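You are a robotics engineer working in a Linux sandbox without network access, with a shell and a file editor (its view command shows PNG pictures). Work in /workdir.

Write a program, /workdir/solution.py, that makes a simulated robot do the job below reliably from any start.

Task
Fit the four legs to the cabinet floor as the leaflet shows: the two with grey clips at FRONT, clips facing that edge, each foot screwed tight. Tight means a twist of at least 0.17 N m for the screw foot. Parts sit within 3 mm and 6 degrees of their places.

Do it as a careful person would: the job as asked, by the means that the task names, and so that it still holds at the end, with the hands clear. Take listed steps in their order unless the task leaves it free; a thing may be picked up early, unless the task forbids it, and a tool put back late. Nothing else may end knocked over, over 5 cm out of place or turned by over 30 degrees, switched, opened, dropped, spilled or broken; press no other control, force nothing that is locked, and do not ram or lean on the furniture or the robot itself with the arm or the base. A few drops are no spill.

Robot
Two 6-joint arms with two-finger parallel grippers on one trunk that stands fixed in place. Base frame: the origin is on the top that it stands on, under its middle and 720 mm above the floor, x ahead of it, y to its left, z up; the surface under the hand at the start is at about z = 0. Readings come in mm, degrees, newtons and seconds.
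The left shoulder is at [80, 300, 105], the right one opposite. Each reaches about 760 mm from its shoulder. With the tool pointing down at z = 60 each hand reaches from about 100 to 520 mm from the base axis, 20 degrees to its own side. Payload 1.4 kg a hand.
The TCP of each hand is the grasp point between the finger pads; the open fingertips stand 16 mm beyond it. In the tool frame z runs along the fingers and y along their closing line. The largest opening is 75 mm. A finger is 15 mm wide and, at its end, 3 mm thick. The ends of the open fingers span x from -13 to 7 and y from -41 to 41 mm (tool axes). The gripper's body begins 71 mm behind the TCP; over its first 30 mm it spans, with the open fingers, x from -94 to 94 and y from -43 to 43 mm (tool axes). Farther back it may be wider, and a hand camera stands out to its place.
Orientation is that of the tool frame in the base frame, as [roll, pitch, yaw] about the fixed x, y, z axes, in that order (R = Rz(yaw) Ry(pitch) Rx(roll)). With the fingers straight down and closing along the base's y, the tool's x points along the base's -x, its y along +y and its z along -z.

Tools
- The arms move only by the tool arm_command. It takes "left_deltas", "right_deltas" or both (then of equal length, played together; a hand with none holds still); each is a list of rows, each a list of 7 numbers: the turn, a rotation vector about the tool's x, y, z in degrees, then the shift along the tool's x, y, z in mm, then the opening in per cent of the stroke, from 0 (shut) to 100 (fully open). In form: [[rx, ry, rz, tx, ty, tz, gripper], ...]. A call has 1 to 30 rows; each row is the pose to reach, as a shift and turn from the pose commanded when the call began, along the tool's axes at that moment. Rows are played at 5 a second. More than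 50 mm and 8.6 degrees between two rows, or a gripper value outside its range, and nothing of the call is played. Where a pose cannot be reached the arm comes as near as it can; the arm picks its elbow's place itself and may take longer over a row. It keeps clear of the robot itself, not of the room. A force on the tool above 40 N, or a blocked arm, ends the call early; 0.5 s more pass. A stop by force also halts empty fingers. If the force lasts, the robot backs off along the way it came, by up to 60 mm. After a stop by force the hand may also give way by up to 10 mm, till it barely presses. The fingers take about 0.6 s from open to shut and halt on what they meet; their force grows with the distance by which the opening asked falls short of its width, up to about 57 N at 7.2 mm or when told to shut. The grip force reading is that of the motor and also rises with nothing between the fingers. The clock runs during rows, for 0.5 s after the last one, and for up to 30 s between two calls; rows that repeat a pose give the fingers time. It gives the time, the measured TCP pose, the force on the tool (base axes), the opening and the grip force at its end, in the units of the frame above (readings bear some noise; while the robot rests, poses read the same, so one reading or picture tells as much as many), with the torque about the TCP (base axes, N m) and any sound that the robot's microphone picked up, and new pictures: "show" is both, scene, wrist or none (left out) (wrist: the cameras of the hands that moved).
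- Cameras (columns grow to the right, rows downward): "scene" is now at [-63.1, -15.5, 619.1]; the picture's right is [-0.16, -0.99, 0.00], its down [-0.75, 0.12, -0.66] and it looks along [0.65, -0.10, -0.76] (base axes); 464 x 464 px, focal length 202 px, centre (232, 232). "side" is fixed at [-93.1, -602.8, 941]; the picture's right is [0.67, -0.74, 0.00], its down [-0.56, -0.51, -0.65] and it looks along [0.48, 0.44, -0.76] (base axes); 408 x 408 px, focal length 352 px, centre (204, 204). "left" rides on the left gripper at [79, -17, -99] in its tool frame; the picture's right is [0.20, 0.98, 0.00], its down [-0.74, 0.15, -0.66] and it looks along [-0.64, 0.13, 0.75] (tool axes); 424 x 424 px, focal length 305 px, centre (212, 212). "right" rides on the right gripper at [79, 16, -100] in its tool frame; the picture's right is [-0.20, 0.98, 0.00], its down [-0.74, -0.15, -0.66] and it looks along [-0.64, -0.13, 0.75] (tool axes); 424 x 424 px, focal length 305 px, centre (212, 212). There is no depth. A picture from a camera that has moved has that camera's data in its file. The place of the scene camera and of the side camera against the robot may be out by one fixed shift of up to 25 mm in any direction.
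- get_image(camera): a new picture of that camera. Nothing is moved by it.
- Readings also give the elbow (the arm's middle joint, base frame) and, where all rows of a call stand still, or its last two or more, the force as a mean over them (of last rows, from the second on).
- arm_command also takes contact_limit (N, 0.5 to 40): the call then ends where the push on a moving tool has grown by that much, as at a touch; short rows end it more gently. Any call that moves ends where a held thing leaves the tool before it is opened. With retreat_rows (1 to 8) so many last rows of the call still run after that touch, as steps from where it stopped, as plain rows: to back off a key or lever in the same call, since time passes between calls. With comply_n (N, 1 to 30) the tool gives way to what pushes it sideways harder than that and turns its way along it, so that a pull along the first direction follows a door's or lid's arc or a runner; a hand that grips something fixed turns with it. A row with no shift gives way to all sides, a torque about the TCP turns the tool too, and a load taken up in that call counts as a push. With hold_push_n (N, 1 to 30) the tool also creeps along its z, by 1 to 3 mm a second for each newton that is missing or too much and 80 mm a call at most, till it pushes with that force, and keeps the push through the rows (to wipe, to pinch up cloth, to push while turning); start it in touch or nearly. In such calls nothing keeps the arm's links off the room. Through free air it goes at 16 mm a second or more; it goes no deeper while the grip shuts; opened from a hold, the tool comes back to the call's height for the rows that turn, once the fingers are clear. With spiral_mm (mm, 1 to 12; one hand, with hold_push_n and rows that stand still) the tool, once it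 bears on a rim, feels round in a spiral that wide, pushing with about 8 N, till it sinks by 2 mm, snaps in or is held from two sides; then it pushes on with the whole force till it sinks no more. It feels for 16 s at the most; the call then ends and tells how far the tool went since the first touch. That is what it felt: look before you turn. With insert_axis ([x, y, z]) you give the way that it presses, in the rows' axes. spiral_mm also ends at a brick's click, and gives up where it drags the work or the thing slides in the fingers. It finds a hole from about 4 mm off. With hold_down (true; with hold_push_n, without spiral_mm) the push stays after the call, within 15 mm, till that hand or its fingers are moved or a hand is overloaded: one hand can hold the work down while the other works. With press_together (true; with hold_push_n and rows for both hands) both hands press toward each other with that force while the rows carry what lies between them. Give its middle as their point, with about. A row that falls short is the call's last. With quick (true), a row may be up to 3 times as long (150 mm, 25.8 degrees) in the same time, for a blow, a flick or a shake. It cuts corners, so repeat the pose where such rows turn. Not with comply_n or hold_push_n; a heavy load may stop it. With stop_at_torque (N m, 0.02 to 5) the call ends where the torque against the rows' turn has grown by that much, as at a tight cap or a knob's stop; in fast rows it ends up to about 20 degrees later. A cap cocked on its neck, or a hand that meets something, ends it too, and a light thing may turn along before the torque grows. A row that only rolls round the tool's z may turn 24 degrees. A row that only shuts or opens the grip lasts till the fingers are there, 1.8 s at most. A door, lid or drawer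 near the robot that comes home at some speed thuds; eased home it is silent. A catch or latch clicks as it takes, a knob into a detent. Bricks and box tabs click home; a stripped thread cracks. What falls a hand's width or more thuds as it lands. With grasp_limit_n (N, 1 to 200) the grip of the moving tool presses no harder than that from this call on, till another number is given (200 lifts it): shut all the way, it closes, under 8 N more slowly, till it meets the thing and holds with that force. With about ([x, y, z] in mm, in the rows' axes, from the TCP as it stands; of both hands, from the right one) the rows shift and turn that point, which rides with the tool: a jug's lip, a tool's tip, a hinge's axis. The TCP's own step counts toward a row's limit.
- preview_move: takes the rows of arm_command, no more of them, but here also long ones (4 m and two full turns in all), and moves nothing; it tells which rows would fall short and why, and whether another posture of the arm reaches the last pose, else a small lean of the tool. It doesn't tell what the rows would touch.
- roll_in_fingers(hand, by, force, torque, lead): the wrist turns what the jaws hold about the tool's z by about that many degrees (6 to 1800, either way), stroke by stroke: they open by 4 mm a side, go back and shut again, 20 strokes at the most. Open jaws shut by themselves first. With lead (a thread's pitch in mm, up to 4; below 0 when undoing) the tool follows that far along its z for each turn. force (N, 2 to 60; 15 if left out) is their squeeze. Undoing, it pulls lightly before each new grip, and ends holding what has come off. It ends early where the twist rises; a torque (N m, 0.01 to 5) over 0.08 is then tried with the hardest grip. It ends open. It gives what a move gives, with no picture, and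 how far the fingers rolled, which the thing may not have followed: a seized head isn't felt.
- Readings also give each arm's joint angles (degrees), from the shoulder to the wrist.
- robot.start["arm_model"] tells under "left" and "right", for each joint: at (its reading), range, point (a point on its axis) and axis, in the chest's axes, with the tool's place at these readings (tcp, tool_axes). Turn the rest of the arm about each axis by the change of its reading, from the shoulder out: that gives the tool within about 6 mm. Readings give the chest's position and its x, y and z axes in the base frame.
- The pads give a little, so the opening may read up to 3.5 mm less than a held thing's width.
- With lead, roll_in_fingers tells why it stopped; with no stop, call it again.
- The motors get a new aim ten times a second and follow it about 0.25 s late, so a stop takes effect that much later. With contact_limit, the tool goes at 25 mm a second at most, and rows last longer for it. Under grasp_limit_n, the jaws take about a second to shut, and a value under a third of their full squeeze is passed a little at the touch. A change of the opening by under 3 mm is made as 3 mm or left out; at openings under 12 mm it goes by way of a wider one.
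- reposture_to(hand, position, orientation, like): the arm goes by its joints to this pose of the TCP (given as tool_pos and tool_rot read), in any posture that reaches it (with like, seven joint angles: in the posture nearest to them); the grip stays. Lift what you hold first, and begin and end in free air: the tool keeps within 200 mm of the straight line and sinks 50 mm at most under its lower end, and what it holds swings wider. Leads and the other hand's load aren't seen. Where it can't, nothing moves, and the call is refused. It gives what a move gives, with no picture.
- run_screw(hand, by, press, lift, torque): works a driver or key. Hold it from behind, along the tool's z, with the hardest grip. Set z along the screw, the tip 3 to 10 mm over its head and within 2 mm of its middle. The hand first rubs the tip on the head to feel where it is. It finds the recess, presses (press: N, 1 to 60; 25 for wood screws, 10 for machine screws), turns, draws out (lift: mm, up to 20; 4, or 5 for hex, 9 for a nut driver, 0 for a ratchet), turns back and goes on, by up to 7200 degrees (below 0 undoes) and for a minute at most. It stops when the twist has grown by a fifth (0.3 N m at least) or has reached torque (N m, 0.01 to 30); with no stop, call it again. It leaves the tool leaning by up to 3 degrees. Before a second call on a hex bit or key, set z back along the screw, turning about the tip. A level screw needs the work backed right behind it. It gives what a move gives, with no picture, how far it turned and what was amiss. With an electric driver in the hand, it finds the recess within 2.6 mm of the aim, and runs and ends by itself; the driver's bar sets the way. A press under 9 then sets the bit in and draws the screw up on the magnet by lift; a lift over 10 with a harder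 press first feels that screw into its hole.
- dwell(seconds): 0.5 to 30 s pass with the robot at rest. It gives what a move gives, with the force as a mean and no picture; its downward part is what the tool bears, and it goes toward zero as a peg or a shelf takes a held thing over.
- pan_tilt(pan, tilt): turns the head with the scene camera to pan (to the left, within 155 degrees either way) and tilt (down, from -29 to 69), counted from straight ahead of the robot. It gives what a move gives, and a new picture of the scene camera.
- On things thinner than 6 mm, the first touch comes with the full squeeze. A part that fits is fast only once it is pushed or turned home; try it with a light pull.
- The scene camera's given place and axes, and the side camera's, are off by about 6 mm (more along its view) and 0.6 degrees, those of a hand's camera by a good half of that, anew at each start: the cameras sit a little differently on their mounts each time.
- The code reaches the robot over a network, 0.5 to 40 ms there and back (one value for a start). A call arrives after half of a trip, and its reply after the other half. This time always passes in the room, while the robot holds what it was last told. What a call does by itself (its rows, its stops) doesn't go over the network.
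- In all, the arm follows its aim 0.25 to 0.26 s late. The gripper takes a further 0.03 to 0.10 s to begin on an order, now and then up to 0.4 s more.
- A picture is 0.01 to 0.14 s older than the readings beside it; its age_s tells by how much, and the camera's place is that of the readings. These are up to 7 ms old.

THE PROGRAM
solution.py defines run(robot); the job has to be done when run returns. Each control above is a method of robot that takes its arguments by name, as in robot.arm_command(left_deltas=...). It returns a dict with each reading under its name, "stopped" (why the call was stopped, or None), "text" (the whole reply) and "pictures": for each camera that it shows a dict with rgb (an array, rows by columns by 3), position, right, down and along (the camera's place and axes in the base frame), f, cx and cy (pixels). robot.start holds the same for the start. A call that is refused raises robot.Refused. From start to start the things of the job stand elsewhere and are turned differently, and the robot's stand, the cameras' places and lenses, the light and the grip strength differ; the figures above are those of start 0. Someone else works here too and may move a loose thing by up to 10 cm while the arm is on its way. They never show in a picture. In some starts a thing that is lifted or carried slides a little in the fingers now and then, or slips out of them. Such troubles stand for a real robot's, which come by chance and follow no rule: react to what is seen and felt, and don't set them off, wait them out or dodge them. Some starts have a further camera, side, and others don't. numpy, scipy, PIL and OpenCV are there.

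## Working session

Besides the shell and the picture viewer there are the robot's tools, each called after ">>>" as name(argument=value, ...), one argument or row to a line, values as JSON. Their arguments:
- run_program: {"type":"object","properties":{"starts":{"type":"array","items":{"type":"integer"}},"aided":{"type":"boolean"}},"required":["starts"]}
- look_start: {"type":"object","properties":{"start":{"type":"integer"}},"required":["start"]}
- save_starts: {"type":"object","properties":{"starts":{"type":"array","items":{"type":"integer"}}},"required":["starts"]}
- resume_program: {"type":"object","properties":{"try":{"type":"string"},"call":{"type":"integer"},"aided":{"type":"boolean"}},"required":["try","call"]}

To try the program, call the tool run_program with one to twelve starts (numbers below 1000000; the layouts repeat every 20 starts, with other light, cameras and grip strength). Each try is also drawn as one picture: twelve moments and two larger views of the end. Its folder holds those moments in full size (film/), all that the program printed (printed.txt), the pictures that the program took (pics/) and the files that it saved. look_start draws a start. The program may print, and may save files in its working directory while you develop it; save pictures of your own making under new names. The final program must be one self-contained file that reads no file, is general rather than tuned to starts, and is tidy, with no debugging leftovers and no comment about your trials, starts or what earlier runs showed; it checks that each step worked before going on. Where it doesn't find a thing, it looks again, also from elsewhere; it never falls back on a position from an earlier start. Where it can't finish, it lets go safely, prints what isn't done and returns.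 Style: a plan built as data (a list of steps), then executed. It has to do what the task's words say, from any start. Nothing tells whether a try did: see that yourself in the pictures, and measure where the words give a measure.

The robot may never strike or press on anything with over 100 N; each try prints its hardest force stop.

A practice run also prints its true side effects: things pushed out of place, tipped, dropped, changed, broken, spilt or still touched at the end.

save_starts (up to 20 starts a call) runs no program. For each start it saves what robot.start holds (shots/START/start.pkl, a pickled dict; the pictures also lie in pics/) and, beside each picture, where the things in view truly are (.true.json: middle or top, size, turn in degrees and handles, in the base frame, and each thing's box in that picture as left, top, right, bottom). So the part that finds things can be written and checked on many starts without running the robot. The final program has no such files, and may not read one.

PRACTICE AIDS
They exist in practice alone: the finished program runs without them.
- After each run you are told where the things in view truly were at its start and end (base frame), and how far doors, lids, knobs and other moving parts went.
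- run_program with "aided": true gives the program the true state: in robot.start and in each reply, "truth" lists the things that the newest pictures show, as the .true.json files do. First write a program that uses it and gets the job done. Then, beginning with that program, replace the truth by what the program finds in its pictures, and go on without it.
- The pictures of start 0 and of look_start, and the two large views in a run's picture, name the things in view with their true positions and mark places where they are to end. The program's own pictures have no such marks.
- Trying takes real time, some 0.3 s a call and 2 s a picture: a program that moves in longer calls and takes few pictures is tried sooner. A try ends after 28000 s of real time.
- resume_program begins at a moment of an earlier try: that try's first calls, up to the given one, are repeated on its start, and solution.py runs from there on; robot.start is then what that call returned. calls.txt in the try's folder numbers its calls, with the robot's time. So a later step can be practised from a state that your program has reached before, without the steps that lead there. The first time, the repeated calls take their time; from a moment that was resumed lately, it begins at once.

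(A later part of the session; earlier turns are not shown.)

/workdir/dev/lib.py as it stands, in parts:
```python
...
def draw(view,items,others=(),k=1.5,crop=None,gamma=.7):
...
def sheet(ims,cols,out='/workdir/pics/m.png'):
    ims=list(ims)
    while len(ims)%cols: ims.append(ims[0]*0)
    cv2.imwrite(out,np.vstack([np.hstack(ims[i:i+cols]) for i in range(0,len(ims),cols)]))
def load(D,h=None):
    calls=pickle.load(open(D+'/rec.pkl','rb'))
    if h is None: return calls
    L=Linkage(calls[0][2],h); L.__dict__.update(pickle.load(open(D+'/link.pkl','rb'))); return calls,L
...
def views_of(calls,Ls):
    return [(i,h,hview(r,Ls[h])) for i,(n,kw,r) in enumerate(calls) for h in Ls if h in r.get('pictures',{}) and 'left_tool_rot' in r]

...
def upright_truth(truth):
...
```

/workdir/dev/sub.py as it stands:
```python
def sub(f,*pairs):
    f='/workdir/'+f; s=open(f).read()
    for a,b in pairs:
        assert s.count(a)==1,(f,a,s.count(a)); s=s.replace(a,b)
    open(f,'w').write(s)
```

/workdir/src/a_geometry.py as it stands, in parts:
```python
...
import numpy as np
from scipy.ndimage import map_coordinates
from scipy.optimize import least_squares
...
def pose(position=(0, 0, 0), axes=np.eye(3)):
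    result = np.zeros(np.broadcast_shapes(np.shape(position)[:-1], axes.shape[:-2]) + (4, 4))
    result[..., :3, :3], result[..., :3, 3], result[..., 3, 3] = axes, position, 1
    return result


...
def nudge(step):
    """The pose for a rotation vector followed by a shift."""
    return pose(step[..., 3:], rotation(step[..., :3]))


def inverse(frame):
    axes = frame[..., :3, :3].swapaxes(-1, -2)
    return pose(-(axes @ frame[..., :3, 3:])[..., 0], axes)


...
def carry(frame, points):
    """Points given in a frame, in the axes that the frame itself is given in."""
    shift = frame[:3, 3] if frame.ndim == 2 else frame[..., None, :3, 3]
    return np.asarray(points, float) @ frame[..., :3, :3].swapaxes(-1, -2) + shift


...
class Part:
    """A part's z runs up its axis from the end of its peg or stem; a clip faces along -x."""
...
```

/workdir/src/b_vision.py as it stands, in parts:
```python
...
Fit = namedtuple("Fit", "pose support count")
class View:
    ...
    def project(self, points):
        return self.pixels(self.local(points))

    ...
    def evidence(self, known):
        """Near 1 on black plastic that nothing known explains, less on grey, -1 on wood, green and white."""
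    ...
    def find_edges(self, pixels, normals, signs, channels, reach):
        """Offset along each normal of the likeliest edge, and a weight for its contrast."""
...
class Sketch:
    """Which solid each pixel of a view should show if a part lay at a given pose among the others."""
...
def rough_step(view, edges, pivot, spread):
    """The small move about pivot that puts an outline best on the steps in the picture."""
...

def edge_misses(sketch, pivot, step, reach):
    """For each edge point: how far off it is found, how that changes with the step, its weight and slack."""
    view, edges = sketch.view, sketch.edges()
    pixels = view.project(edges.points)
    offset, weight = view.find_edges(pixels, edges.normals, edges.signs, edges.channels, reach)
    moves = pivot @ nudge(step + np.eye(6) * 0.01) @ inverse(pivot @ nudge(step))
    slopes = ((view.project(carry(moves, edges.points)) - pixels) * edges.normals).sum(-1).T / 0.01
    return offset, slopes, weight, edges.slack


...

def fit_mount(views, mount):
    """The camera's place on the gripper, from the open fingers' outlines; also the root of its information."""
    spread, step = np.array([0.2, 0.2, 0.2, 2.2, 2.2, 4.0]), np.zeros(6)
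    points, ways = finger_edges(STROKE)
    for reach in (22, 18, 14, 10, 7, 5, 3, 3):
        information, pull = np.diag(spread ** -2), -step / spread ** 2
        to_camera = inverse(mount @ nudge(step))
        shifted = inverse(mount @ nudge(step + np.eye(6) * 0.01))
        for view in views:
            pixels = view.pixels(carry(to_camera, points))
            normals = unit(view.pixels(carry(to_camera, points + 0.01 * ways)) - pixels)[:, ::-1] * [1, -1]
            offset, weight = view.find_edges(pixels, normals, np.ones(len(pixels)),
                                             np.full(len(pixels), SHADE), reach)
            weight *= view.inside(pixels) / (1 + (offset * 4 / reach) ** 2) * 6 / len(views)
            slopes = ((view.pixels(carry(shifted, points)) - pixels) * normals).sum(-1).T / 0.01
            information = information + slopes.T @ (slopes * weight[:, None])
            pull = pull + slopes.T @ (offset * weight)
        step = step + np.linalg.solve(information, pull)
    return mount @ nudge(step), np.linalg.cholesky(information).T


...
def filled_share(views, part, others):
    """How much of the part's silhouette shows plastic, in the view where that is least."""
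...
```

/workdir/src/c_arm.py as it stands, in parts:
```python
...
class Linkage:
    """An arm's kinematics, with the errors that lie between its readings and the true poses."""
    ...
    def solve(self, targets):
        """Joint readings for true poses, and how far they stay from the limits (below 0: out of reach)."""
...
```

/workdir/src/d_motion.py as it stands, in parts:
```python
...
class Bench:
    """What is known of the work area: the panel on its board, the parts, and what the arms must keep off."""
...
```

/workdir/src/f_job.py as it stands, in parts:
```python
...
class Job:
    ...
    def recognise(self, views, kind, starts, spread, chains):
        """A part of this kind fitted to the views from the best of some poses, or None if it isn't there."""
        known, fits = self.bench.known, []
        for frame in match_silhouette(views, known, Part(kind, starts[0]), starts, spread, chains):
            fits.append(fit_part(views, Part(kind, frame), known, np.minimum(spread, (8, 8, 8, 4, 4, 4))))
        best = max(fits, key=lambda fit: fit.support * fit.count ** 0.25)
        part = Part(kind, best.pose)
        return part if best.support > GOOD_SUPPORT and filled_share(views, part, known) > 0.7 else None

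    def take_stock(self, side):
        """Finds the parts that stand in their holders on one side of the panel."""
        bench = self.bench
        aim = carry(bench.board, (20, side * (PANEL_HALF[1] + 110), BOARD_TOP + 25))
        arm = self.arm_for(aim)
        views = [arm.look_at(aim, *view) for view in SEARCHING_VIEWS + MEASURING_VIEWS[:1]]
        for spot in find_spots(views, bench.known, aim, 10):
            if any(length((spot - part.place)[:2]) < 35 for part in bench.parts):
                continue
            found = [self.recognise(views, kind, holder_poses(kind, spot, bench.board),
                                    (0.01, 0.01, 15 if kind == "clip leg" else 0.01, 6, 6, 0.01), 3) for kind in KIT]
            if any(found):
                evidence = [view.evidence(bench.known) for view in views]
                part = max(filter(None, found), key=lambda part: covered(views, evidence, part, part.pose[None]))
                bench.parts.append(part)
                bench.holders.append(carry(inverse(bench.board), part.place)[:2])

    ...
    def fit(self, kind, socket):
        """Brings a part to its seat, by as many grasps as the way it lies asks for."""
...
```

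>>> run_program(
  starts=[1,5,9],
  aided=true,
)

```text
start 1: the program ran to its end; ended at 296 s after 131 calls; force stops 0; side effects: none; picture: runs/014_start1/film.png
truly, at the start (base frame, mm): plinth clip leg middle [345.0, 58.0, 57.0], turned -90.0 degrees; plinth clip leg middle [265.0, -307.0, 57.0], turned -90.0 degrees; plain leg middle [425.0, 58.0, 57.0], turned -90.0 degrees; plain leg middle [385.0, -307.0, 57.0], turned -90.0 degrees; screw foot middle [420.0, 136.0, 33.0], turned -90.0 degrees; screw foot middle [400.0, -380.0, 33.0], turned -90.0 degrees; screw foot middle [389.0, 205.0, 33.0], turned -90.0 degrees; screw foot middle [260.0, -380.0, 33.0], turned -90.0 degrees; cabinet floor panel middle [325.0, -125.0, 32.0], turned -90.0 degrees; leg kit board middle [325.0, -90.0, 13.0], turned -90.0 degrees; leg leaflet middle [574.0, -504.0, 133.0], turned -90.0 degrees; vice jaw middle [414.0, 590.0, 93.0], slid to -2.0 (shut -2.0, open 55.0); vice handle middle [293.0, 590.0, 57.0], turned to 0.0 degrees (shut 0.0, open 4900.0); worktop end piece middle [720.0, 400.0, 194.0], turned 0.0 degrees
truly, at the end (base frame, mm): plinth clip leg middle [246.0, -34.0, 78.0], turned -90.0 degrees; plinth clip leg middle [246.0, -215.0, 78.0], turned -90.0 degrees; plain leg middle [400.0, -35.0, 78.0], turned -90.0 degrees; plain leg middle [400.0, -215.0, 78.0], turned -90.0 degrees; screw foot middle [400.0, -35.0, 136.0], turned -100.0 degrees; screw foot middle [400.0, -215.0, 136.0], turned -70.0 degrees; screw foot middle [251.0, -34.0, 136.0], turned -130.0 degrees; screw foot middle [250.0, -215.0, 136.0], turned -29.0 degrees; cabinet floor panel middle [325.0, -125.0, 32.0], turned -90.0 degrees; vice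 handle middle [293.0, 590.0, 57.0], turned to 0.0 degrees (shut 0.0, open 4900.0); leg kit board middle [325.0, -90.0, 13.0], turned -90.0 degrees; vice jaw middle [414.0, 590.0, 93.0], slid to -2.0 (shut -2.0, open 55.0); leg leaflet middle [574.0, -504.0, 133.0], turned -90.0 degrees; orange t-shirt middle [77.0, -647.0, 44.0], its own corners (two of the hem, then the upper outer ends) [[-17.0, -655.0, 3.0], [87.0, -629.0, 2.0], [-4.0, -776.0, 12.0], [8.0, -588.0, 1.0]], the middle of its top edge [187.0, -679.0, 5.0], 12% lying open
truly, parts that move: vice jaw slides from -2 (shut) to 55 (open) mm: -2 at the start, -2 to -2 on the way, -2 at the end; vice handle turns from 0 (shut) to 4900 (open) degrees: 0 at the start, 0 to 0 on the way, 0 at the end
All four legs are fitted and their feet are tight.

start 5: the program ran to its end; ended at 170 s after 40 calls; force stops 0; side effects: none; picture: runs/014_start5/film.png
truly, at the start (base frame, mm): plinth clip leg middle [345.0, 108.0, 57.0], turned -90.0 degrees; plinth clip leg middle [265.0, -257.0, 57.0], turned -90.0 degrees; plain leg middle [425.0, 108.0, 57.0], turned -90.0 degrees; plain leg middle [385.0, -257.0, 57.0], turned -90.0 degrees; screw foot middle [420.0, 186.0, 33.0], turned -90.0 degrees; screw foot middle [400.0, -330.0, 33.0], turned -90.0 degrees; screw foot middle [389.0, 255.0, 33.0], turned -90.0 degrees; screw foot middle [260.0, -330.0, 33.0], turned -90.0 degrees; leg leaflet middle [597.0, -438.0, 133.0], turned -93.0 degrees; cabinet floor panel middle [325.0, -75.0, 32.0], turned -90.0 degrees; leg kit board middle [325.0, -40.0, 13.0], turned -90.0 degrees; vice jaw middle [414.0, 640.0, 93.0], slid to -2.0 (shut -2.0, open 55.0); worktop end piece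 middle [720.0, 450.0, 194.0], turned 0.0 degrees; vice handle middle [293.0, 640.0, 57.0], turned to 0.0 degrees (shut 0.0, open 4900.0); orange t-shirt middle [77.0, -597.0, 44.0], its own corners (two of the hem, then the upper outer ends) [[-17.0, -605.0, 3.0], [87.0, -579.0, 2.0], [-4.0, -726.0, 12.0], [8.0, -538.0, 1.0]], the middle of its top edge [187.0, -629.0, 5.0], 12% lying open
truly, at the end (base frame, mm): plinth clip leg middle [345.0, 108.0, 57.0], turned -90.0 degrees; plinth clip leg middle [265.0, -257.0, 57.0], turned -90.0 degrees; plain leg middle [425.0, 108.0, 57.0], turned -90.0 degrees; plain leg middle [385.0, -257.0, 57.0], turned -90.0 degrees; screw foot middle [420.0, 186.0, 33.0], turned -90.0 degrees; screw foot middle [400.0, -330.0, 33.0], turned -90.0 degrees; screw foot middle [389.0, 255.0, 33.0], turned -90.0 degrees; screw foot middle [260.0, -330.0, 33.0], turned -90.0 degrees; cabinet floor panel middle [325.0, -75.0, 32.0], turned -90.0 degrees; vice handle middle [293.0, 640.0, 57.0], turned to 0.0 degrees (shut 0.0, open 4900.0); leg kit board middle [325.0, -40.0, 13.0], turned -90.0 degrees; leg leaflet middle [597.0, -438.0, 133.0], turned -93.0 degrees; vice jaw middle [414.0, 640.0, 93.0], slid to -2.0 (shut -2.0, open 55.0); orange t-shirt middle [77.0, -597.0, 44.0], its own corners (two of the hem, then the upper outer ends) [[-17.0, -605.0, 3.0], [87.0, -579.0, 2.0], [-4.0, -726.0, 12.0], [8.0, -538.0, 1.0]], the middle of its top edge [187.0, -629.0, 5.0], 12% lying open
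truly, parts that move: vice jaw slides from -2 (shut) to 55 (open) mm: -2 at the start, -2 to -2 on the way, -2 at the end; vice handle turns from 0 (shut) to 4900 (open) degrees: 0 at the start, 0 to 0 on the way, 0 at the end
count the parts: the right arm has no place to look from
count the parts: the right arm has no place to look from
Not done: count the parts; find the FRONT edge; fit the clip leg at the front left; fit the clip leg at the front right; fit the plain leg at the rear right; fit the plain leg at the rear left; set the foot on the rear left leg; set the foot on the front left leg; set the foot on the rear right leg; set the foot on the front right leg; check all parts

start 9: the program ran to its end; ended at 356 s after 149 calls; force stops 0; side effects: none; picture: runs/014_start9/film.png
truly, at the start (base frame, mm): plinth clip leg middle [345.0, 108.0, 57.0], turned -90.0 degrees; plinth clip leg middle [265.0, -257.0, 57.0], turned -90.0 degrees; plain leg middle [425.0, 108.0, 57.0], turned -90.0 degrees; plain leg middle [385.0, -257.0, 57.0], turned -90.0 degrees; screw foot middle [420.0, 186.0, 33.0], turned -90.0 degrees; screw foot middle [400.0, -330.0, 33.0], turned -90.0 degrees; screw foot middle [389.0, 255.0, 33.0], turned -90.0 degrees; screw foot middle [260.0, -330.0, 33.0], turned -90.0 degrees; leg leaflet middle [593.0, -454.0, 133.0], turned -89.0 degrees; cabinet floor panel middle [325.0, -75.0, 32.0], turned -90.0 degrees; leg kit board middle [325.0, -40.0, 13.0], turned -90.0 degrees; vice jaw middle [414.0, 640.0, 93.0], slid to -2.0 (shut -2.0, open 55.0); worktop end piece middle [720.0, 450.0, 194.0], turned 0.0 degrees; vice handle middle [293.0, 640.0, 57.0], turned to 0.0 degrees (shut 0.0, open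 4900.0); orange t-shirt middle [77.0, -597.0, 44.0], its own corners (two of the hem, then the upper outer ends) [[-17.0, -605.0, 3.0], [87.0, -579.0, 2.0], [-4.0, -726.0, 12.0], [8.0, -538.0, 1.0]], the middle of its top edge [187.0, -629.0, 5.0], 12% lying open
truly, at the end (base frame, mm): plinth clip leg middle [246.0, 15.0, 78.0], turned -90.0 degrees; plinth clip leg middle [246.0, -165.0, 78.0], turned -90.0 degrees; plain leg middle [400.0, 15.0, 78.0], turned -90.0 degrees; plain leg middle [400.0, -165.0, 78.0], turned -90.0 degrees; screw foot middle [400.0, 15.0, 136.0], turned -99.0 degrees; screw foot middle [400.0, -165.0, 136.0], turned -69.0 degrees; screw foot middle [250.0, 15.0, 136.0], turned -137.0 degrees; screw foot middle [251.0, -165.0, 136.0], turned -20.0 degrees; cabinet floor panel middle [325.0, -75.0, 32.0], turned -90.0 degrees; vice handle middle [293.0, 640.0, 57.0], turned to 0.0 degrees (shut 0.0, open 4900.0); leg kit board middle [325.0, -40.0, 13.0], turned -90.0 degrees; leg leaflet middle [593.0, -454.0, 133.0], turned -89.0 degrees; vice jaw middle [414.0, 640.0, 93.0], slid to -2.0 (shut -2.0, open 55.0); orange t-shirt middle [77.0, -597.0, 44.0], its own corners (two of the hem, then the upper outer ends) [[-17.0, -605.0, 3.0], [87.0, -579.0, 2.0], [-4.0, -726.0, 12.0], [8.0, -538.0, 1.0]], the middle of its top edge [187.0, -629.0, 5.0], 12% lying open
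truly, parts that move: vice jaw slides from -2 (shut) to 55 (open) mm: -2 at the start, -2 to -2 on the way, -2 at the end; vice handle turns from 0 (shut) to 4900 (open) degrees: 0 at the start, 0 to 0 on the way, 0 at the end
set the foot on the front left leg: the foot slipped out of the left hand
All four legs are fitted and their feet are tight.
```

```bash
cd /workdir/runs && grep -E "find_spots|< recognise|=====|MISHAP|calibrate" 014_start5/log.txt | grep -v None | cut -c1-260 | head -30; echo; sed -n '/===== set the foot on the front left/,/===== set the foot on the rear right/p' 014_start9/log.txt | cut -c1-200 | head -70; grep -h HOLD 014_start[19]/log.txt | cut -c1-150
```

```text
===== find the panel
===== measure the right arm
> calibrate
< calibrate [0.2 0.6 0.5 0.7 0.4] cpu 1.2
===== find the parts on the right
< find_spots 10 [[231.0, -326.0, 55.0], [252.0, -256.0, 91.0], [385.0, -333.0, 46.0], [364.0, -256.0, 64.0], [252.0, -361.0, 10.0], [420.0, -354.0, 10.0], [266.0, -242.0, 19.0], [350.0, -319.0, 73.0], [399.0, -256.0, 10.0], [329.0, -242.0, 91.0]] cpu 0.2
< recognise foot 3 foot at [ 238.  -332.1   41. ] tilt 0 axis hd 76 yaw -0.0 cpu 1.0
< recognise clip leg 3 clip leg at [ 247.5 -258.    57. ] tilt 0 axis hd 80 yaw 0.6 cpu 1.2
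< recognise plain leg 3 plain leg at [ 247.5 -257.8   57. ] tilt 0 axis hd -66 yaw 0.0 cpu 0.8
< recognise foot 3 foot at [ 380.6 -332.7   41. ] tilt 0 axis hd 150 yaw 0.0 cpu 1.1
===== measure the left arm
> calibrate
< calibrate [0.4 0.7 0.6 0.5 0.6] cpu 0.8
===== find the parts on the left
< find_spots 10 [[322.0, 109.0, 64.0], [406.0, 102.0, 82.0], [511.0, 60.0, 10.0], [371.0, 256.0, 28.0], [350.0, 88.0, 19.0], [420.0, 88.0, 10.0], [385.0, 186.0, 46.0], [336.0, 256.0, 73.0], [546.0, 39.0, 10.0], [427.0, 179.0, 10.0]] cpu 0.2
< recognise plain leg 3 plain leg at [403.5 104.   57. ] tilt 0 axis hd -114 yaw 0.0 cpu 0.8
< recognise foot 3 foot at [363.4 253.5  41. ] tilt 0 axis hd -113 yaw 0.0 cpu 1.2
< recognise foot 3 foot at [393.5 184.1  41. ] tilt 0 axis hd -6 yaw 0.0 cpu 1.1
===== count the parts
< find_spots 3 [[323.0, 91.0, 37.0], [316.0, 56.0, 91.0]] cpu 0.2
< find_spots 3 [[323.0, 105.0, 64.0], [603.0, 21.0, 37.0], [568.0, 42.0, 64.0]] cpu 0.1
< recognise clip leg 8 clip leg at [325.8 105.6  55.7] tilt 0 axis hd 13 yaw -0.8 cpu 2.4
< find_spots 3 [] cpu 0.1
MISHAP search the right arm has no place to look from
MISHAP count_parts the right arm has no place to look from
< find_spots 3 [] cpu 0.2
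MISHAP search the right arm has no place to look from
MISHAP count_parts the right arm has no place to look from
===== take the hands clear

===== set the foot on the front left leg
> fit foot front left
> choose_grasp foot
< choose_grasp foot left worth 21.6 at [-1.8  0.3 34.7] lean 25 fits True cpu 0.3
> pick foot
  96 l t253 rows 13 at [362.4 271.9  88.3] hd -10 err 0.4 2.0 F [0.9, -0.2, 1.1] Mz 0.0 w 74.2   
   fit foot 1  support 0.80 113 moved [-0.4 -0.1 -0.3  0.9 -1.7  0.5]
  97 l t254 rows 2 at [364.5 270.2  88.2] hd -10 err 0.2 0.8 F [-0.3, 1.0, -0.4] Mz 0.04 w 74.2   
  98 l t256 rows 5 at [383.4 264.4  48.6] hd -11 err 0.3 2.1 F [0.2, 0.6, -0.1] Mz -0.01 w 74.2 {'contact_limit': 10}  
  99 l t257 rows 2 at [383.7 266.1  46.6] hd -10 err 0.1 0.7 F [-1.2, 0.2, 0.0] Mz 0.03 w 74.2 {'contact_limit': 10}  
  100 l t259 rows 1 at [384.  266.3  46.9] hd -10 err 0.2 0.7 F [0.3, 0.4, -0.2] Mz -0.01 w 50.0   
  101 l t260 rows 4 at [382.8 265.8  81.3] hd -10 err 0.1 1.4 F [-0.3, -0.3, -0.5] Mz 0.03 w 4.6  stopped in row 4 (left hand): the held thing left the tool; the commanded pose is now the measured one
MISHAP pick the foot slipped out of the left hand
MISHAP fit the foot slipped out of the left hand
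  102 l t262 rows 1 at [382.7 265.7  81.2] hd -10 err 0.0 0.2 F [0.3, 0.7, 0.1] Mz 0.02 w 74.8   
> fit foot front left
> search foot
  103 l t265 rows 15 at [346.3 317.2 155.6] hd -63 err 0.3 0.4 F [0.4, 0.5, 0.4] Mz -0.01 w 74.8   
  104 l t269 rows 12 at [326.5 263.3 158.5] hd -8 err 0.4 0.5 F [1.7, -0.2, 1.1] Mz -0.02 w 74.8   
  105 l t271 rows 9 at [336.9 222.6 155.6] hd 32 err 0.4 1.0 F [1.2, 0.2, 0.4] Mz -0.04 w 74.8   
< find_spots 3 [[377.0, 273.0, 46.0], [412.0, 259.0, 19.0], [356.0, 406.0, 82.0]] cpu 0.2
> recognise foot 1
   fit foot 3  support 0.87 226 moved [ 0.8  1.5  0.4 -0.9  0.2 -0.1]
< recognise foot 1 foot at [384.7 266.6  40.8] tilt 1 axis hd -159 yaw -89.1 cpu 0.2
< search foot  cpu 2.4
FOUND foot at [384.7 266.6  40.8] tilt 1 axis hd -159 yaw -89.1 est-true [ 1.9 -1.3  0.1] tilt 1.5 true tilt 0 yaw -86.0 true at [388.0, 255.0, 33.0]
> check_panel
  106 l t276 rows 13 at [242.2 -14.5 174.2] hd -40 err 0.2 1.0 F [-0.6, 1.4, -0.5] Mz 0.02 w 74.8   
   fit panel 1  support 0.97 275 moved [-0.  -0.   0.  -0.1 -0.2  0.1]
< check_panel  cpu 0.6
> choose_grasp foot
< choose_grasp foot left worth 21.7 at [-0.3 -1.8 34.7] lean 25 fits True cpu 0.3
> pick foot
  107 l t281 rows 15 at [363.3 269.   86.3] hd -9 err 0.3 0.7 F [0.8, -0.9, 0.4] Mz -0.02 w 74.8   
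   fit foot 1  support 0.82 114 moved [-0.4  0.7 -0.7  0.  -0.2  0.6]
  108 l t282 rows 2 at [364.5 269.   87.1] hd -10 err 0.6 1.3 F [-1.0, -0.1, -0.5] Mz 0.01 w 74.8   
  109 l t284 rows 4 at [381.7 267.2  47.3] hd -10 err 0.3 1.4 F [-0.1, -0.1, 1.2] Mz 0.02 w 74.8 {'contact_limit': 10}  
  110 l t285 rows 2 at [383.4 266.4  47.1] hd -10 err 0.4 0.6 F [-0.7, 0.0, 1.2] Mz -0.01 w 74.8 {'contact_limit': 10}  
  111 l t287 rows 1 at [383.3 266.6  47.2] hd -10 err 0.3 0.4 F [0.2, 1.0, -0.4] Mz -0.02 w 50.0   
  112 l t288 rows 4 at [383.2 266.4  80.8] hd -10 err 0.1 1.4 F [0.6, 0.2, -0.6] Mz 0.02 w 50.0   
< pick foot  cpu 0.5
> insert front left
  113 l t292 rows 14 at [243.1  29.6 186.1] hd -60 err 0.1 1.2 F [-0.1, 0.9, -1.3] Mz 0.0 w 50.0   
   fit foot 1 held support 0.88 92 moved [ 0.1  0.2  0.1  0.  -0.   1. ]
   fit foot 1 held support 0.88 93 moved [ 0.6  0.2  1.3 -1.  -0.2  1.8]
HOLD foot blind est-true [-0.2 -0.7 -1.5] tilt 0.1 true tilt 1 yaw -137.0 true at [249.0, 16.0, 174.0]
HOLD foot seen  est-true [-0.1 -0.7 -0.5] tilt 0.1 true tilt 1 yaw -137.0 true at [249.0, 16.0, 174.0] tip moved [0.  0.1 1. ]
> lower
  114 l t293 rows 3 at [244.6  29.1 163.2] hd -60 err 0.4 0.6 F [0.9, -0.2, -0.4] Mz 0.02 w 50.0   
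  115 l t295 rows 6 at [244.   29.4 147.9] hd -60 err 0.4 2.1 F [0.6, 0.5, 5.5] Mz 0.0 w 50.0 {'contact_limit': 10}  
< lower True cpu 0.0
  116 l t296 rows 1 at [243.4  29.3 148.1] hd -61 err 0.3 0.7 F [0.4, -0.6, 2.2] Mz -0.03 w 50.0   
  117 l t296 rows 1 at [243.6  29.1 147.3] hd -60 err 0.4 0.8 F [-0.1, 0.5, 0.1] Mz -0.02 w 74.0   
  118 l t298 rows 5 at [235.   45.9 187.4] hd -60 err 0.2 1.2 F [-0.3, -0.6, -0.8] Mz -0.03 w 74.0   
< insert front left  cpu 0.7
> confirm foot
   fit foot 1  support 1.00 82 moved [ 0.   0.2 -0.3  0.3  1.9  0.2]
< confirm foot True cpu 0.1
< fit foot front left  cpu 4.6
===== set the foot on the rear right leg
HOLD clip leg blind est-true [-0.7 -0.1 -0.3] tilt 0.2 true tilt 1 yaw -90.0 true at [247.0, -34.0, 141.0]
HOLD clip leg seen  est-true [ 0.3 -0.2 -0.1] tilt 0.8 true tilt 1 yaw -90.0 true at [247.0, -34.0, 141.0] tip moved [0.4 0.4 0.1]
HOLD clip leg blind est-true [-0.4  2.1 25.5] tilt 0.0 true tilt 7 yaw -85.0 true at [246.0, -216.0, 115.0]
HOLD clip leg seen  est-true [0.4 0.9 0. ] tilt 7.8 true tilt 7 yaw -85.0 true at [246.0, -216.0, 115.0] tip moved [  6.7  -2.5 -24.5]
HOLD plain leg blind est-true [ 1.9  0.9 -0.1] tilt 0.2 true tilt 1 yaw -88.0 true at [398.0, -216.0, 141.0]
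HOLD plain leg seen  est-true [2.6 0.5 0. ] tilt 0.6 true tilt 1 yaw -88.0 true at [398.0, -216.0, 141.0] tip moved [ 1.  -0.4  0.1]
HOLD plain leg blind est-true [ 1.6  0.3 -0.1] tilt 0.1 true tilt 1 yaw -91.0 true at [399.0, -36.0, 139.0]
HOLD plain leg seen  est-true [2.6 0.5 1.4] tilt 0.9 true tilt 1 yaw -91.0 true at [399.0, -36.0, 139.0] tip moved [ 0.5 -0.2  1.4]
HOLD foot blind est-true [-1.5  1.2  0.8] tilt 0.3 true tilt 1 yaw -100.0 true at [401.0, -37.0, 172.0]
HOLD foot seen  est-true [-1.1  0.7  1.3] tilt 0.7 true tilt 1 yaw -100.0 true at [401.0, -37.0, 172.0] tip moved [ 0.6 -0.6  0.6]
HOLD foot blind est-true [0.1 0.4 0.5] tilt 0.5 true tilt 0 yaw -130.0 true at [250.0, -35.0, 174.0]
HOLD foot seen  est-true [0.2 0.1 0.6] tilt 0.5 true tilt 0 yaw -130.0 true at [250.0, -35.0, 174.0] tip moved [ 0.1 -0.3  0.1]
HOLD foot blind est-true [ 1.5  0.9 -0.4] tilt 0.2 true tilt 1 yaw -71.0 true at [399.0, -217.0, 174.0]
HOLD foot seen  est-true [1.6 0.6 0.4] tilt 0.5 true tilt 1 yaw -71.0 true at [399.0, -217.0, 174.0] tip moved [-0.  -0.5  0.7]
HOLD foot blind est-true [-0.   0.8 -1. ] tilt 0.2 true tilt 1 yaw -30.0 true at [250.0, -216.0, 174.0]
HOLD foot seen  est-true [ 0.2  0.9 -0.9] tilt 0.3 true tilt 1 yaw -30.0 true at [250.0, -216.0, 174.0] tip moved [0.3 0.1 0.1]
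HOLD clip leg blind est-true [ 0.5  0.1 -0.3] tilt 0.5 true tilt 0 yaw -90.0 true at [243.0, 15.0, 141.0]
HOLD clip leg seen  est-true [ 0.1  0.2 -0.6] tilt 1.7 true tilt 0 yaw -90.0 true at [243.0, 15.0, 141.0] tip moved [-1.4  0.2 -0.3]
HOLD clip leg blind est-true [-0.5  0.6 -0.9] tilt 0.3 true tilt 0 yaw -91.0 true at [245.0, -166.0, 141.0]
HOLD clip leg seen  est-true [-0.2  0.8 -1. ] tilt 0.7 true tilt 0 yaw -91.0 true at [245.0, -166.0, 141.0] tip moved [-0.5  0.  -0.2]
HOLD plain leg blind est-true [1.2 0.5 0.4] tilt 0.3 true tilt 0 yaw -88.0 true at [399.0, -165.0, 140.0]
HOLD plain leg seen  est-true [2.2 0.2 0.4] tilt 0.5 true tilt 0 yaw -88.0 true at [399.0, -165.0, 140.0] tip moved [ 1.  -0.6 -0. ]
HOLD plain leg blind est-true [ 0.2 -0.3  0.9] tilt 0.4 true tilt 0 yaw -90.0 true at [399.0, 15.0, 141.0]
HOLD plain leg seen  est-true [ 1.1 -0.5  1.5] tilt 0.2 true tilt 0 yaw -90.0 true at [399.0, 15.0, 141.0] tip moved [ 1.  -0.1  0.6]
HOLD foot blind est-true [-1.5  0.   0.8] tilt 0.4 true tilt 0 yaw -100.0 true at [401.0, 15.0, 173.0]
HOLD foot seen  est-true [-1.6 -0.2  1.2] tilt 1.2 true tilt 0 yaw -100.0 true at [401.0, 15.0, 173.0] tip moved [ 0.1 -0.5  0.5]
HOLD foot blind est-true [-0.2 -0.7 -1.5] tilt 0.1 true tilt 1 yaw -137.0 true at [249.0, 16.0, 174.0]
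HOLD foot seen  est-true [-0.1 -0.7 -0.5] tilt 0.1 true tilt 1 yaw -137.0 true at [249.0, 16.0, 174.0] tip moved [0.  0.1 1. ]
HOLD foot blind est-true [0.3 0.3 0.2] tilt 0.4 true tilt 0 yaw -69.0 true at [401.0, -165.0, 173.0]
HOLD foot seen  est-true [0.2 0.2 0.9] tilt 0.2 true tilt 0 yaw -69.0 true at [401.0, -165.0, 173.0] tip moved [-0.3 -0.2  0.7]
HOLD foot blind est-true [-0.8 -0.6 -0. ] tilt 0.7 true tilt 1 yaw -20.0 true at [251.0, -165.0, 173.0]
HOLD foot seen  est-true [-0.5 -0.2  0.1] tilt 1.3 true tilt 1 yaw -20.0 true at [251.0, -165.0, 173.0] tip moved [0.4 0.6 0.2]
```

```bash
cd /workdir/dev && cat >> lib.py <<'EOF'

def load3(D):
    D='/workdir/runs/'+D; calls=load(D); Ls={}
    for h,d in pickle.load(open(D+'/links.pkl','rb')).items(): L=Linkage(calls[0][2],h); L.__dict__.update(d); Ls[h]=L
    b=pickle.load(open(D+'/bench.pkl','rb')); bench=Bench(); bench.board=b['board']; bench.panel=Part('panel',b['panel']); bench.holders=b['holders']
    class J(Job):
        def __init__(s): s.bench=bench
    return calls,Ls,J(),b['shift']
def ev(v,known): return np.dstack([(v.evidence(known)*127+128).astype(np.uint8)]*3)
EOF
grep -A7 "find_spots 10" ../runs/014_start5/log.txt | head -3 | cut -c1-100; grep -B12 -A14 "recognise foot 3 foot at \[ 380" ../runs/014_start5/log.txt | tail -15 | cut -c1-120;  sed -n '/parts on the left/,$p' ../runs/014_start5/log.txt | sed -n '2,18p' | cut -c1-120
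cat > t11.py <<'EOF'
from lib import *
calls,Ls,job,shift=load3('014_start5'); vs=views_of(calls,Ls); print([(i,h) for i,h,v in vs])
tr=upright_truth(calls[0][2]['truth']); tp=[p for p in tr if p.kind=='panel'][0]; M=job.bench.panel.pose@inverse(tp.pose)
ps=[Part(p.kind,M@p.pose) for p in tr if p.kind!='panel']; ims=[];es=[]
for i,h,v in [x for x in vs if x[1]=='right'][6:10]+[x for x in vs if x[1]=='left'][6:10]:
    ims.append(draw(v,[(p,p.pose,False) for p in ps],[job.bench.panel]+ps,k=.95,crop=(40,0,384,280))); es.append(cv2.resize(ev(v,[job.bench.panel])[0:280,40:384],ims[-1].shape[1::-1]))
sheet(ims[:4]+es[:4]+ims[4:]+es[4:],4)
EOF
python3 t11.py
```

```text
< find_spots 10 [[231.0, -326.0, 55.0], [252.0, -256.0, 91.0], [385.0, -333.0, 46.0], [364.0, -256.0
> recognise clip leg 3
   fit clip leg 4  support 0.12 749 moved [-0.  -0.   6.4 -0.1 -0.1 -0. ]
< recognise foot 3 foot at [ 380.6 -332.7   41. ] tilt 0 axis hd 150 yaw 0.0 cpu 1.1
> recognise clip leg 3
   fit clip leg 4  support 0.33 461 moved [-0.  -0.  -1.1 -0.8 -0.3  0. ]
   fit clip leg 4  support 0.33 463 moved [-0.  -0.   3.  -0.7 -0.3  0. ]
   fit clip leg 4  support 0.32 457 moved [ 0.  -0.  -2.4 -3.6 -0.3  0. ]
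< recognise clip leg 3 None cpu 1.2
> recognise plain leg 3
   fit plain leg 4  support 0.44 340 moved [-0.   0.   0.  -0.3 -0.8  0. ]
   fit plain leg 4  support 0.43 341 moved [-0.   0.   0.  -0.4 -0.7  0. ]
   fit plain leg 4  support 0.44 341 moved [-0.   0.   0.  -0.2 -0.7  0. ]
< recognise plain leg 3 None cpu 0.8
> recognise foot 3
   fit foot 4  support 0.28 270 moved [-0.   0.   0.  -3.8  4.7  0. ]
   fit foot 4  support 0.28 269 moved [-0.   0.   0.  -3.8  5.1  0. ]
   fit foot 4  support 0.29 267 moved [-0.   0.   0.  -3.7  5.4  0. ]
> take_stock 1
  17 l t75 rows 10 at [299.9 199.9 152.6] hd -64 err 0.5 1.7 F [0.4, -1.1, 0.9] Mz 0.05 w 74.9   
  18 l t78 rows 9 at [264.7 183.5 169.3] hd -25 err 0.5 0.8 F [-0.2, 0.3, 0.4] Mz 0.01 w 74.9   
  19 l t80 rows 9 at [284.9 150.9 151.8] hd 15 err 0.2 1.0 F [0.2, 0.3, 0.4] Mz 0.01 w 74.9   
  20 l t83 rows 8 at [233.  196.  184.1] hd -25 err 0.6 0.6 F [-0.1, 0.9, -0.1] Mz 0.03 w 74.9   
< find_spots 10 [[322.0, 109.0, 64.0], [406.0, 102.0, 82.0], [511.0, 60.0, 10.0], [371.0, 256.0, 28.0], [350.0, 88.0, 19
> recognise clip leg 3
   fit clip leg 4  support 0.44 472 moved [-0.  -0.   1.4 -1.9  0.7 -0. ]
   fit clip leg 4  support 0.44 474 moved [-0.  -0.   2.3 -2.3  0.2 -0. ]
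   fit clip leg 4  support 0.36 523 moved [-0.  -0.   5.3 -1.5  0.3 -0. ]
< recognise clip leg 3 None cpu 1.2
> recognise plain leg 3
   fit plain leg 4  support 0.39 346 moved [-0.  -0.  -0.  -2.3  1.1 -0. ]
   fit plain leg 4  support 0.38 346 moved [-0.  -0.  -0.  -2.3  1.3 -0. ]
   fit plain leg 4  support 0.39 345 moved [-0.  -0.  -0.  -2.4  1.3 -0. ]
< recognise plain leg 3 None cpu 0.8
> recognise foot 3
[(0, 'left'), (0, 'right'), (2, 'right'), (3, 'right'), (4, 'right'), (5, 'right'), (6, 'right'), (7, 'right'), (8, 'right'), (9, 'right'), (10, 'right'), (12, 'left'), (13, 'left'), (14, 'left'), (15, 'left'), (16, 'left'), (17, 'left'), (18, 'left'), (19, 'left'), (20, 'left'), (22, 'right'), (23, 'right'), (24, 'right'), (26, 'left'), (27, 'left'), (28, 'left'), (30, 'right'), (31, 'right'), (32, 'right'), (34, 'right'), (35, 'right'), (36, 'right'), (37, 'right'), (39, 'right')]
```

View /workdir/pics/m.png

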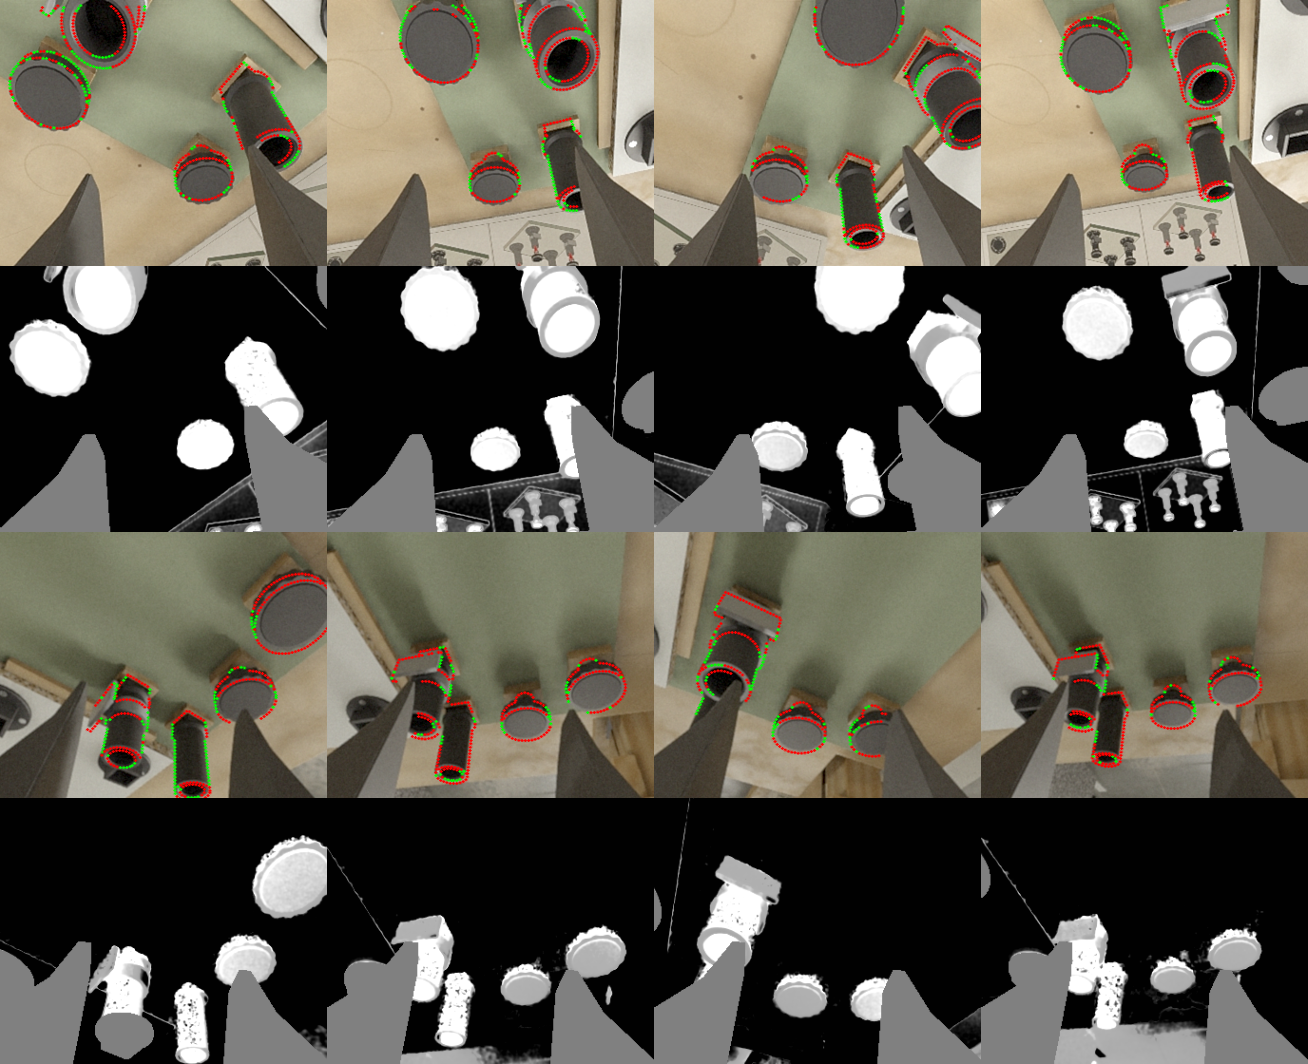

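```bash
cd /workdir/dev && python3 - <<'EOF'
from sub import sub
s=open('/workdir/src/b_vision.py').read()
a=s.index('def edge_misses('); b=s.index('def fit_mount(')
s=s[:a]+'''def edge_misses(sketch, pivot, step, shift, reach):
    """For each edge point: how far off it is found, its weight and slack, and its slopes by step and by shift."""
    view, edges = sketch.view, sketch.edges()
    pixels = view.project(edges.points)
    offset, weight = view.find_edges(pixels + shift, edges.normals, edges.signs, edges.channels, reach)
    moves = pivot @ nudge(step + np.eye(6) * 0.01) @ inverse(pivot @ nudge(step))
    slopes = ((view.project(carry(moves, edges.points)) - pixels) * edges.normals).sum(-1).T / 0.01
    return offset, weight, edges.slack, slopes, edges.normals


def fit_part(views, part, others, spread, pivot=None, held=False, search=False):
    """Fits a part's pose to its edges. spread: how far it may have turned and shifted about pivot.

    As the camera's poses never quite agree, each of several pictures may shift a little too.
    """
    pivot = pose(part.place) if pivot is None else pivot
    relative = inverse(pivot) @ part.pose
    spreads = np.r_[spread, np.full(2 * len(views), 0.35 if len(views) > 1 else 0.001)]
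    starts = [(np.zeros(6), (3, 3, 2.5)), (np.zeros(6), (7, 5, 3, 2.5, 2.5))]
    if search:
        edges = Sketch(views[0], part, part.pose, others, held).edges()
        starts.append((rough_step(views[0], edges, pivot, spreads[:6]), (7, 5, 3, 2.5, 2.5)))
    fits = [Fit(part.pose, 0.0, 0)]
    for step, reaches in starts:
        values = np.r_[step, np.zeros(2 * len(views))]
        for reach in reaches:
            frame = pivot @ nudge(values[:6]) @ relative
            *columns, normals = zip(*[edge_misses(Sketch(view, part, frame, others, held), pivot, values[:6], shift, reach)
                                      for view, shift in zip(views, values[6:].reshape(-1, 2))])
            offset, weight, slack, slopes = map(np.concatenate, columns)
            slopes, change = np.c_[slopes, block_diag(*normals)], np.zeros(len(values))
            for _ in range(5):
                miss = (offset - slopes @ change) / slack
                trust = weight / slack ** 2 / (1 + (miss * 4 / reach) ** 2)
                change = np.linalg.solve(slopes.T @ (slopes * trust[:, None]) + np.diag(spreads ** -2),
                                         slopes.T @ (offset * trust) - values / spreads ** 2)
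            values = values + change
        if len(miss) >= 20:
            support = np.mean((abs(miss) < 1) * np.minimum(2 * weight, 1))
            fits.append(Fit(pivot @ nudge(values[:6]) @ relative, support, len(miss)))
    return best_fit(fits)


def best_fit(fits):
    return max(fits, key=lambda fit: fit.support * fit.count ** 0.25)


'''+s[b:]
open('/workdir/src/b_vision.py','w').write(s)
sub('src/a_geometry.py',("from scipy.ndimage","from scipy.linalg import block_diag\nfrom scipy.ndimage"))
sub('src/f_job.py',("best = max(fits, key=lambda fit: fit.support * fit.count ** 0.25)","best = best_fit(fits)"),
("6, 6, 0.01), 3)","6, 6, 0.5), 3)"))
EOF
cat > t12.py <<'EOF'
from lib import *
_f=fit_part; last=[]
def fit_part(*a,**k):
    r=_f(*a,**k); last.append(r.support); return r
for D in sys.argv[1:]:
    calls,Ls,job,shift=load3(D); vs=views_of(calls,Ls); b=job.bench
    for side,h in((-1,'right'),(1,'left')):
        it=iter([v for i,hh,v in vs if hh==h][6:10])
        class A: look_at=lambda s,*a: next(it)
        job.arm_for=lambda p:A(); rec=Job.recognise
        def r2(views,kind,*a):
            last.clear(); p=rec(job,views,kind,*a); print(f"{kind[0]}{max(last):.2f}",end=('/%.2f '%filled_share(views,p,b.known) if p else ' ')+('| ' if kind=='foot' else '')); return p
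        job.recognise=r2; job.take_stock(side); print()
    tr=upright_truth(calls[0][2]['truth']); tp=[p for p in tr if p.kind=='panel'][0]; M=tp.pose@inverse(b.panel.pose)
    print(D,[(p.kind[0],min((carry(M,p.place)-t.place for t in tr if t.kind==p.kind),key=length).round(1).tolist()) for p in b.parts])
EOF
python3 t12.py 014_start5 014_start1 014_start9 013_start0
```

```text
Traceback (most recent call last):
  File "/workdir/dev/t12.py", line 13, in <module>
    job.recognise=r2; job.take_stock(side); print()
                      ~~~~~~~~~~~~~~^^^^^^
  File "<string>", line 1276, in take_stock
  File "/workdir/dev/t12.py", line 12, in r2
    last.clear(); p=rec(job,views,kind,*a); print(f"{kind[0]}{max(last):.2f}",end=('/%.2f '%filled_share(views,p,b.known) if p else ' ')+('| ' if kind=='foot' else '')); return p
                                                              ~~~^^^^^^
ValueError: max() iterable argument is empty
```

```bash
cd /workdir/dev && sed -i 's/^for D in sys.argv/import lib; lib.fit_part=fit_part\nfor D in sys.argv/' t12.py && python3 t12.py 014_start5 014_start1 014_start9 013_start0; wc -l ../src/*
```

```text
c0.12 p0.11 f0.98/0.94 | c0.77/0.92 p0.74/0.95 f0.37 | c0.22 p0.19 f0.91/0.85 | c0.43 p0.67/0.82 f0.29 | c0.21 p0.21 f0.00 | c0.26 p0.69 f0.21 | c0.26 p0.67 f0.23 | 
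c0.69/0.85 p0.51/0.89 f0.28 | c0.41 p0.72 f0.24 | c0.17 p0.18 f0.20 | c0.16 p0.14 f0.82/0.84 | c0.42 p0.69 f0.23 | c0.19 p0.14 f0.93/0.80 | c0.18 p0.15 f0.19 | 
014_start5 [('f', [0.7, 0.1, 1.2]), ('c', [0.6, 1.0, 0.8]), ('f', [2.1, -0.2, 1.8]), ('p', [1.0, 0.8, 1.7]), ('c', [-1.3, -0.3, -1.8]), ('f', [-1.6, 0.6, -1.2]), ('f', [-1.7, 0.3, -1.6])]
c0.16 p0.13 f0.92/0.94 | c0.74/0.81 p0.67/0.84 f0.31 | c0.20 p0.18 f0.88/0.83 | c0.42 p0.65/0.77 f0.26 | c0.25 p0.23 f0.90 | c0.19 p0.24 f0.75 | 
c0.74/0.79 p0.56/0.82 f0.28 | c0.43 p0.70/0.76 f0.33 | c0.28 p0.29 f0.17 | c0.17 p0.10 f0.84/0.75 | c0.16 p0.15 f0.88/0.74 | c0.32 p0.29 f0.27 | 
014_start1 [('f', [0.9, -0.1, 1.4]), ('c', [1.0, 0.7, 0.3]), ('f', [1.8, -0.2, 1.3]), ('p', [1.2, 0.6, 0.9]), ('c', [0.2, -0.6, -0.4]), ('p', [0.1, -0.8, 0.2]), ('f', [-0.1, -0.3, -0.1]), ('f', [-0.6, -0.0, 0.7])]
c0.80/0.91 p0.75/0.93 f0.37 | c0.54/0.77 p0.78/0.82 f0.20 | c0.13 p0.11 f0.96/0.98 | c0.24 p0.25 f0.93/0.89 | c0.31 p0.23 f0.00 | c0.81 p0.76 f1.00 | c0.00 p0.00 f0.67 | c0.21 p0.25 f0.90 | 
c0.82/0.88 p0.66/0.90 f0.28 | c0.56 p0.84 f0.25 | c0.22 p0.27 f0.22 | c0.25 p0.16 f0.31 | c0.56 p0.84 f0.25 | c0.21 p0.17 f0.90/0.87 | c0.15 p0.21 f0.85/0.87 | c0.57 p0.84 f0.24 | 
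014_start9 [('c', [0.3, 1.6, 0.5]), ('p', [0.6, 1.4, 1.0]), ('f', [0.1, 1.1, 0.5]), ('f', [0.5, 1.1, 1.2]), ('c', [0.6, -1.1, -0.5]), ('f', [0.6, -0.8, 0.0]), ('f', [0.3, -0.6, 0.5])]
c0.85/0.90 p0.78/0.91 f0.39 | c0.14 p0.10 f0.94/0.94 | c0.24 p0.21 f0.90/0.86 | c0.23 p0.23 f0.90 | c0.45 p0.70/0.76 f0.29 | c0.22 p0.26 f0.91 | 
c0.75/0.87 p0.57/0.89 f0.24 | c0.14 p0.14 f0.80/0.87 | c0.50/0.74 p0.74/0.85 f0.27 | c0.21 p0.18 f0.91/0.88 | c0.12 p0.15 f0.17 | c0.61 p0.72 f0.33 | c0.19 p0.15 f0.16 | 
013_start0 [('c', [1.8, 0.2, 0.1]), ('f', [1.5, -0.2, 1.1]), ('f', [3.8, -0.4, -0.1]), ('p', [2.7, 0.5, 0.4]), ('c', [0.6, -2.0, -0.7]), ('f', [0.2, -0.5, -0.9]), ('p', [2.8, -2.7, -1.2]), ('f', [-0.2, -1.0, -0.0])]
  259 ../src/a_geometry.py
  371 ../src/b_vision.py
   85 ../src/c_arm.py
  269 ../src/d_motion.py
  154 ../src/e_grasps.py
  433 ../src/f_job.py
 1571 total
```

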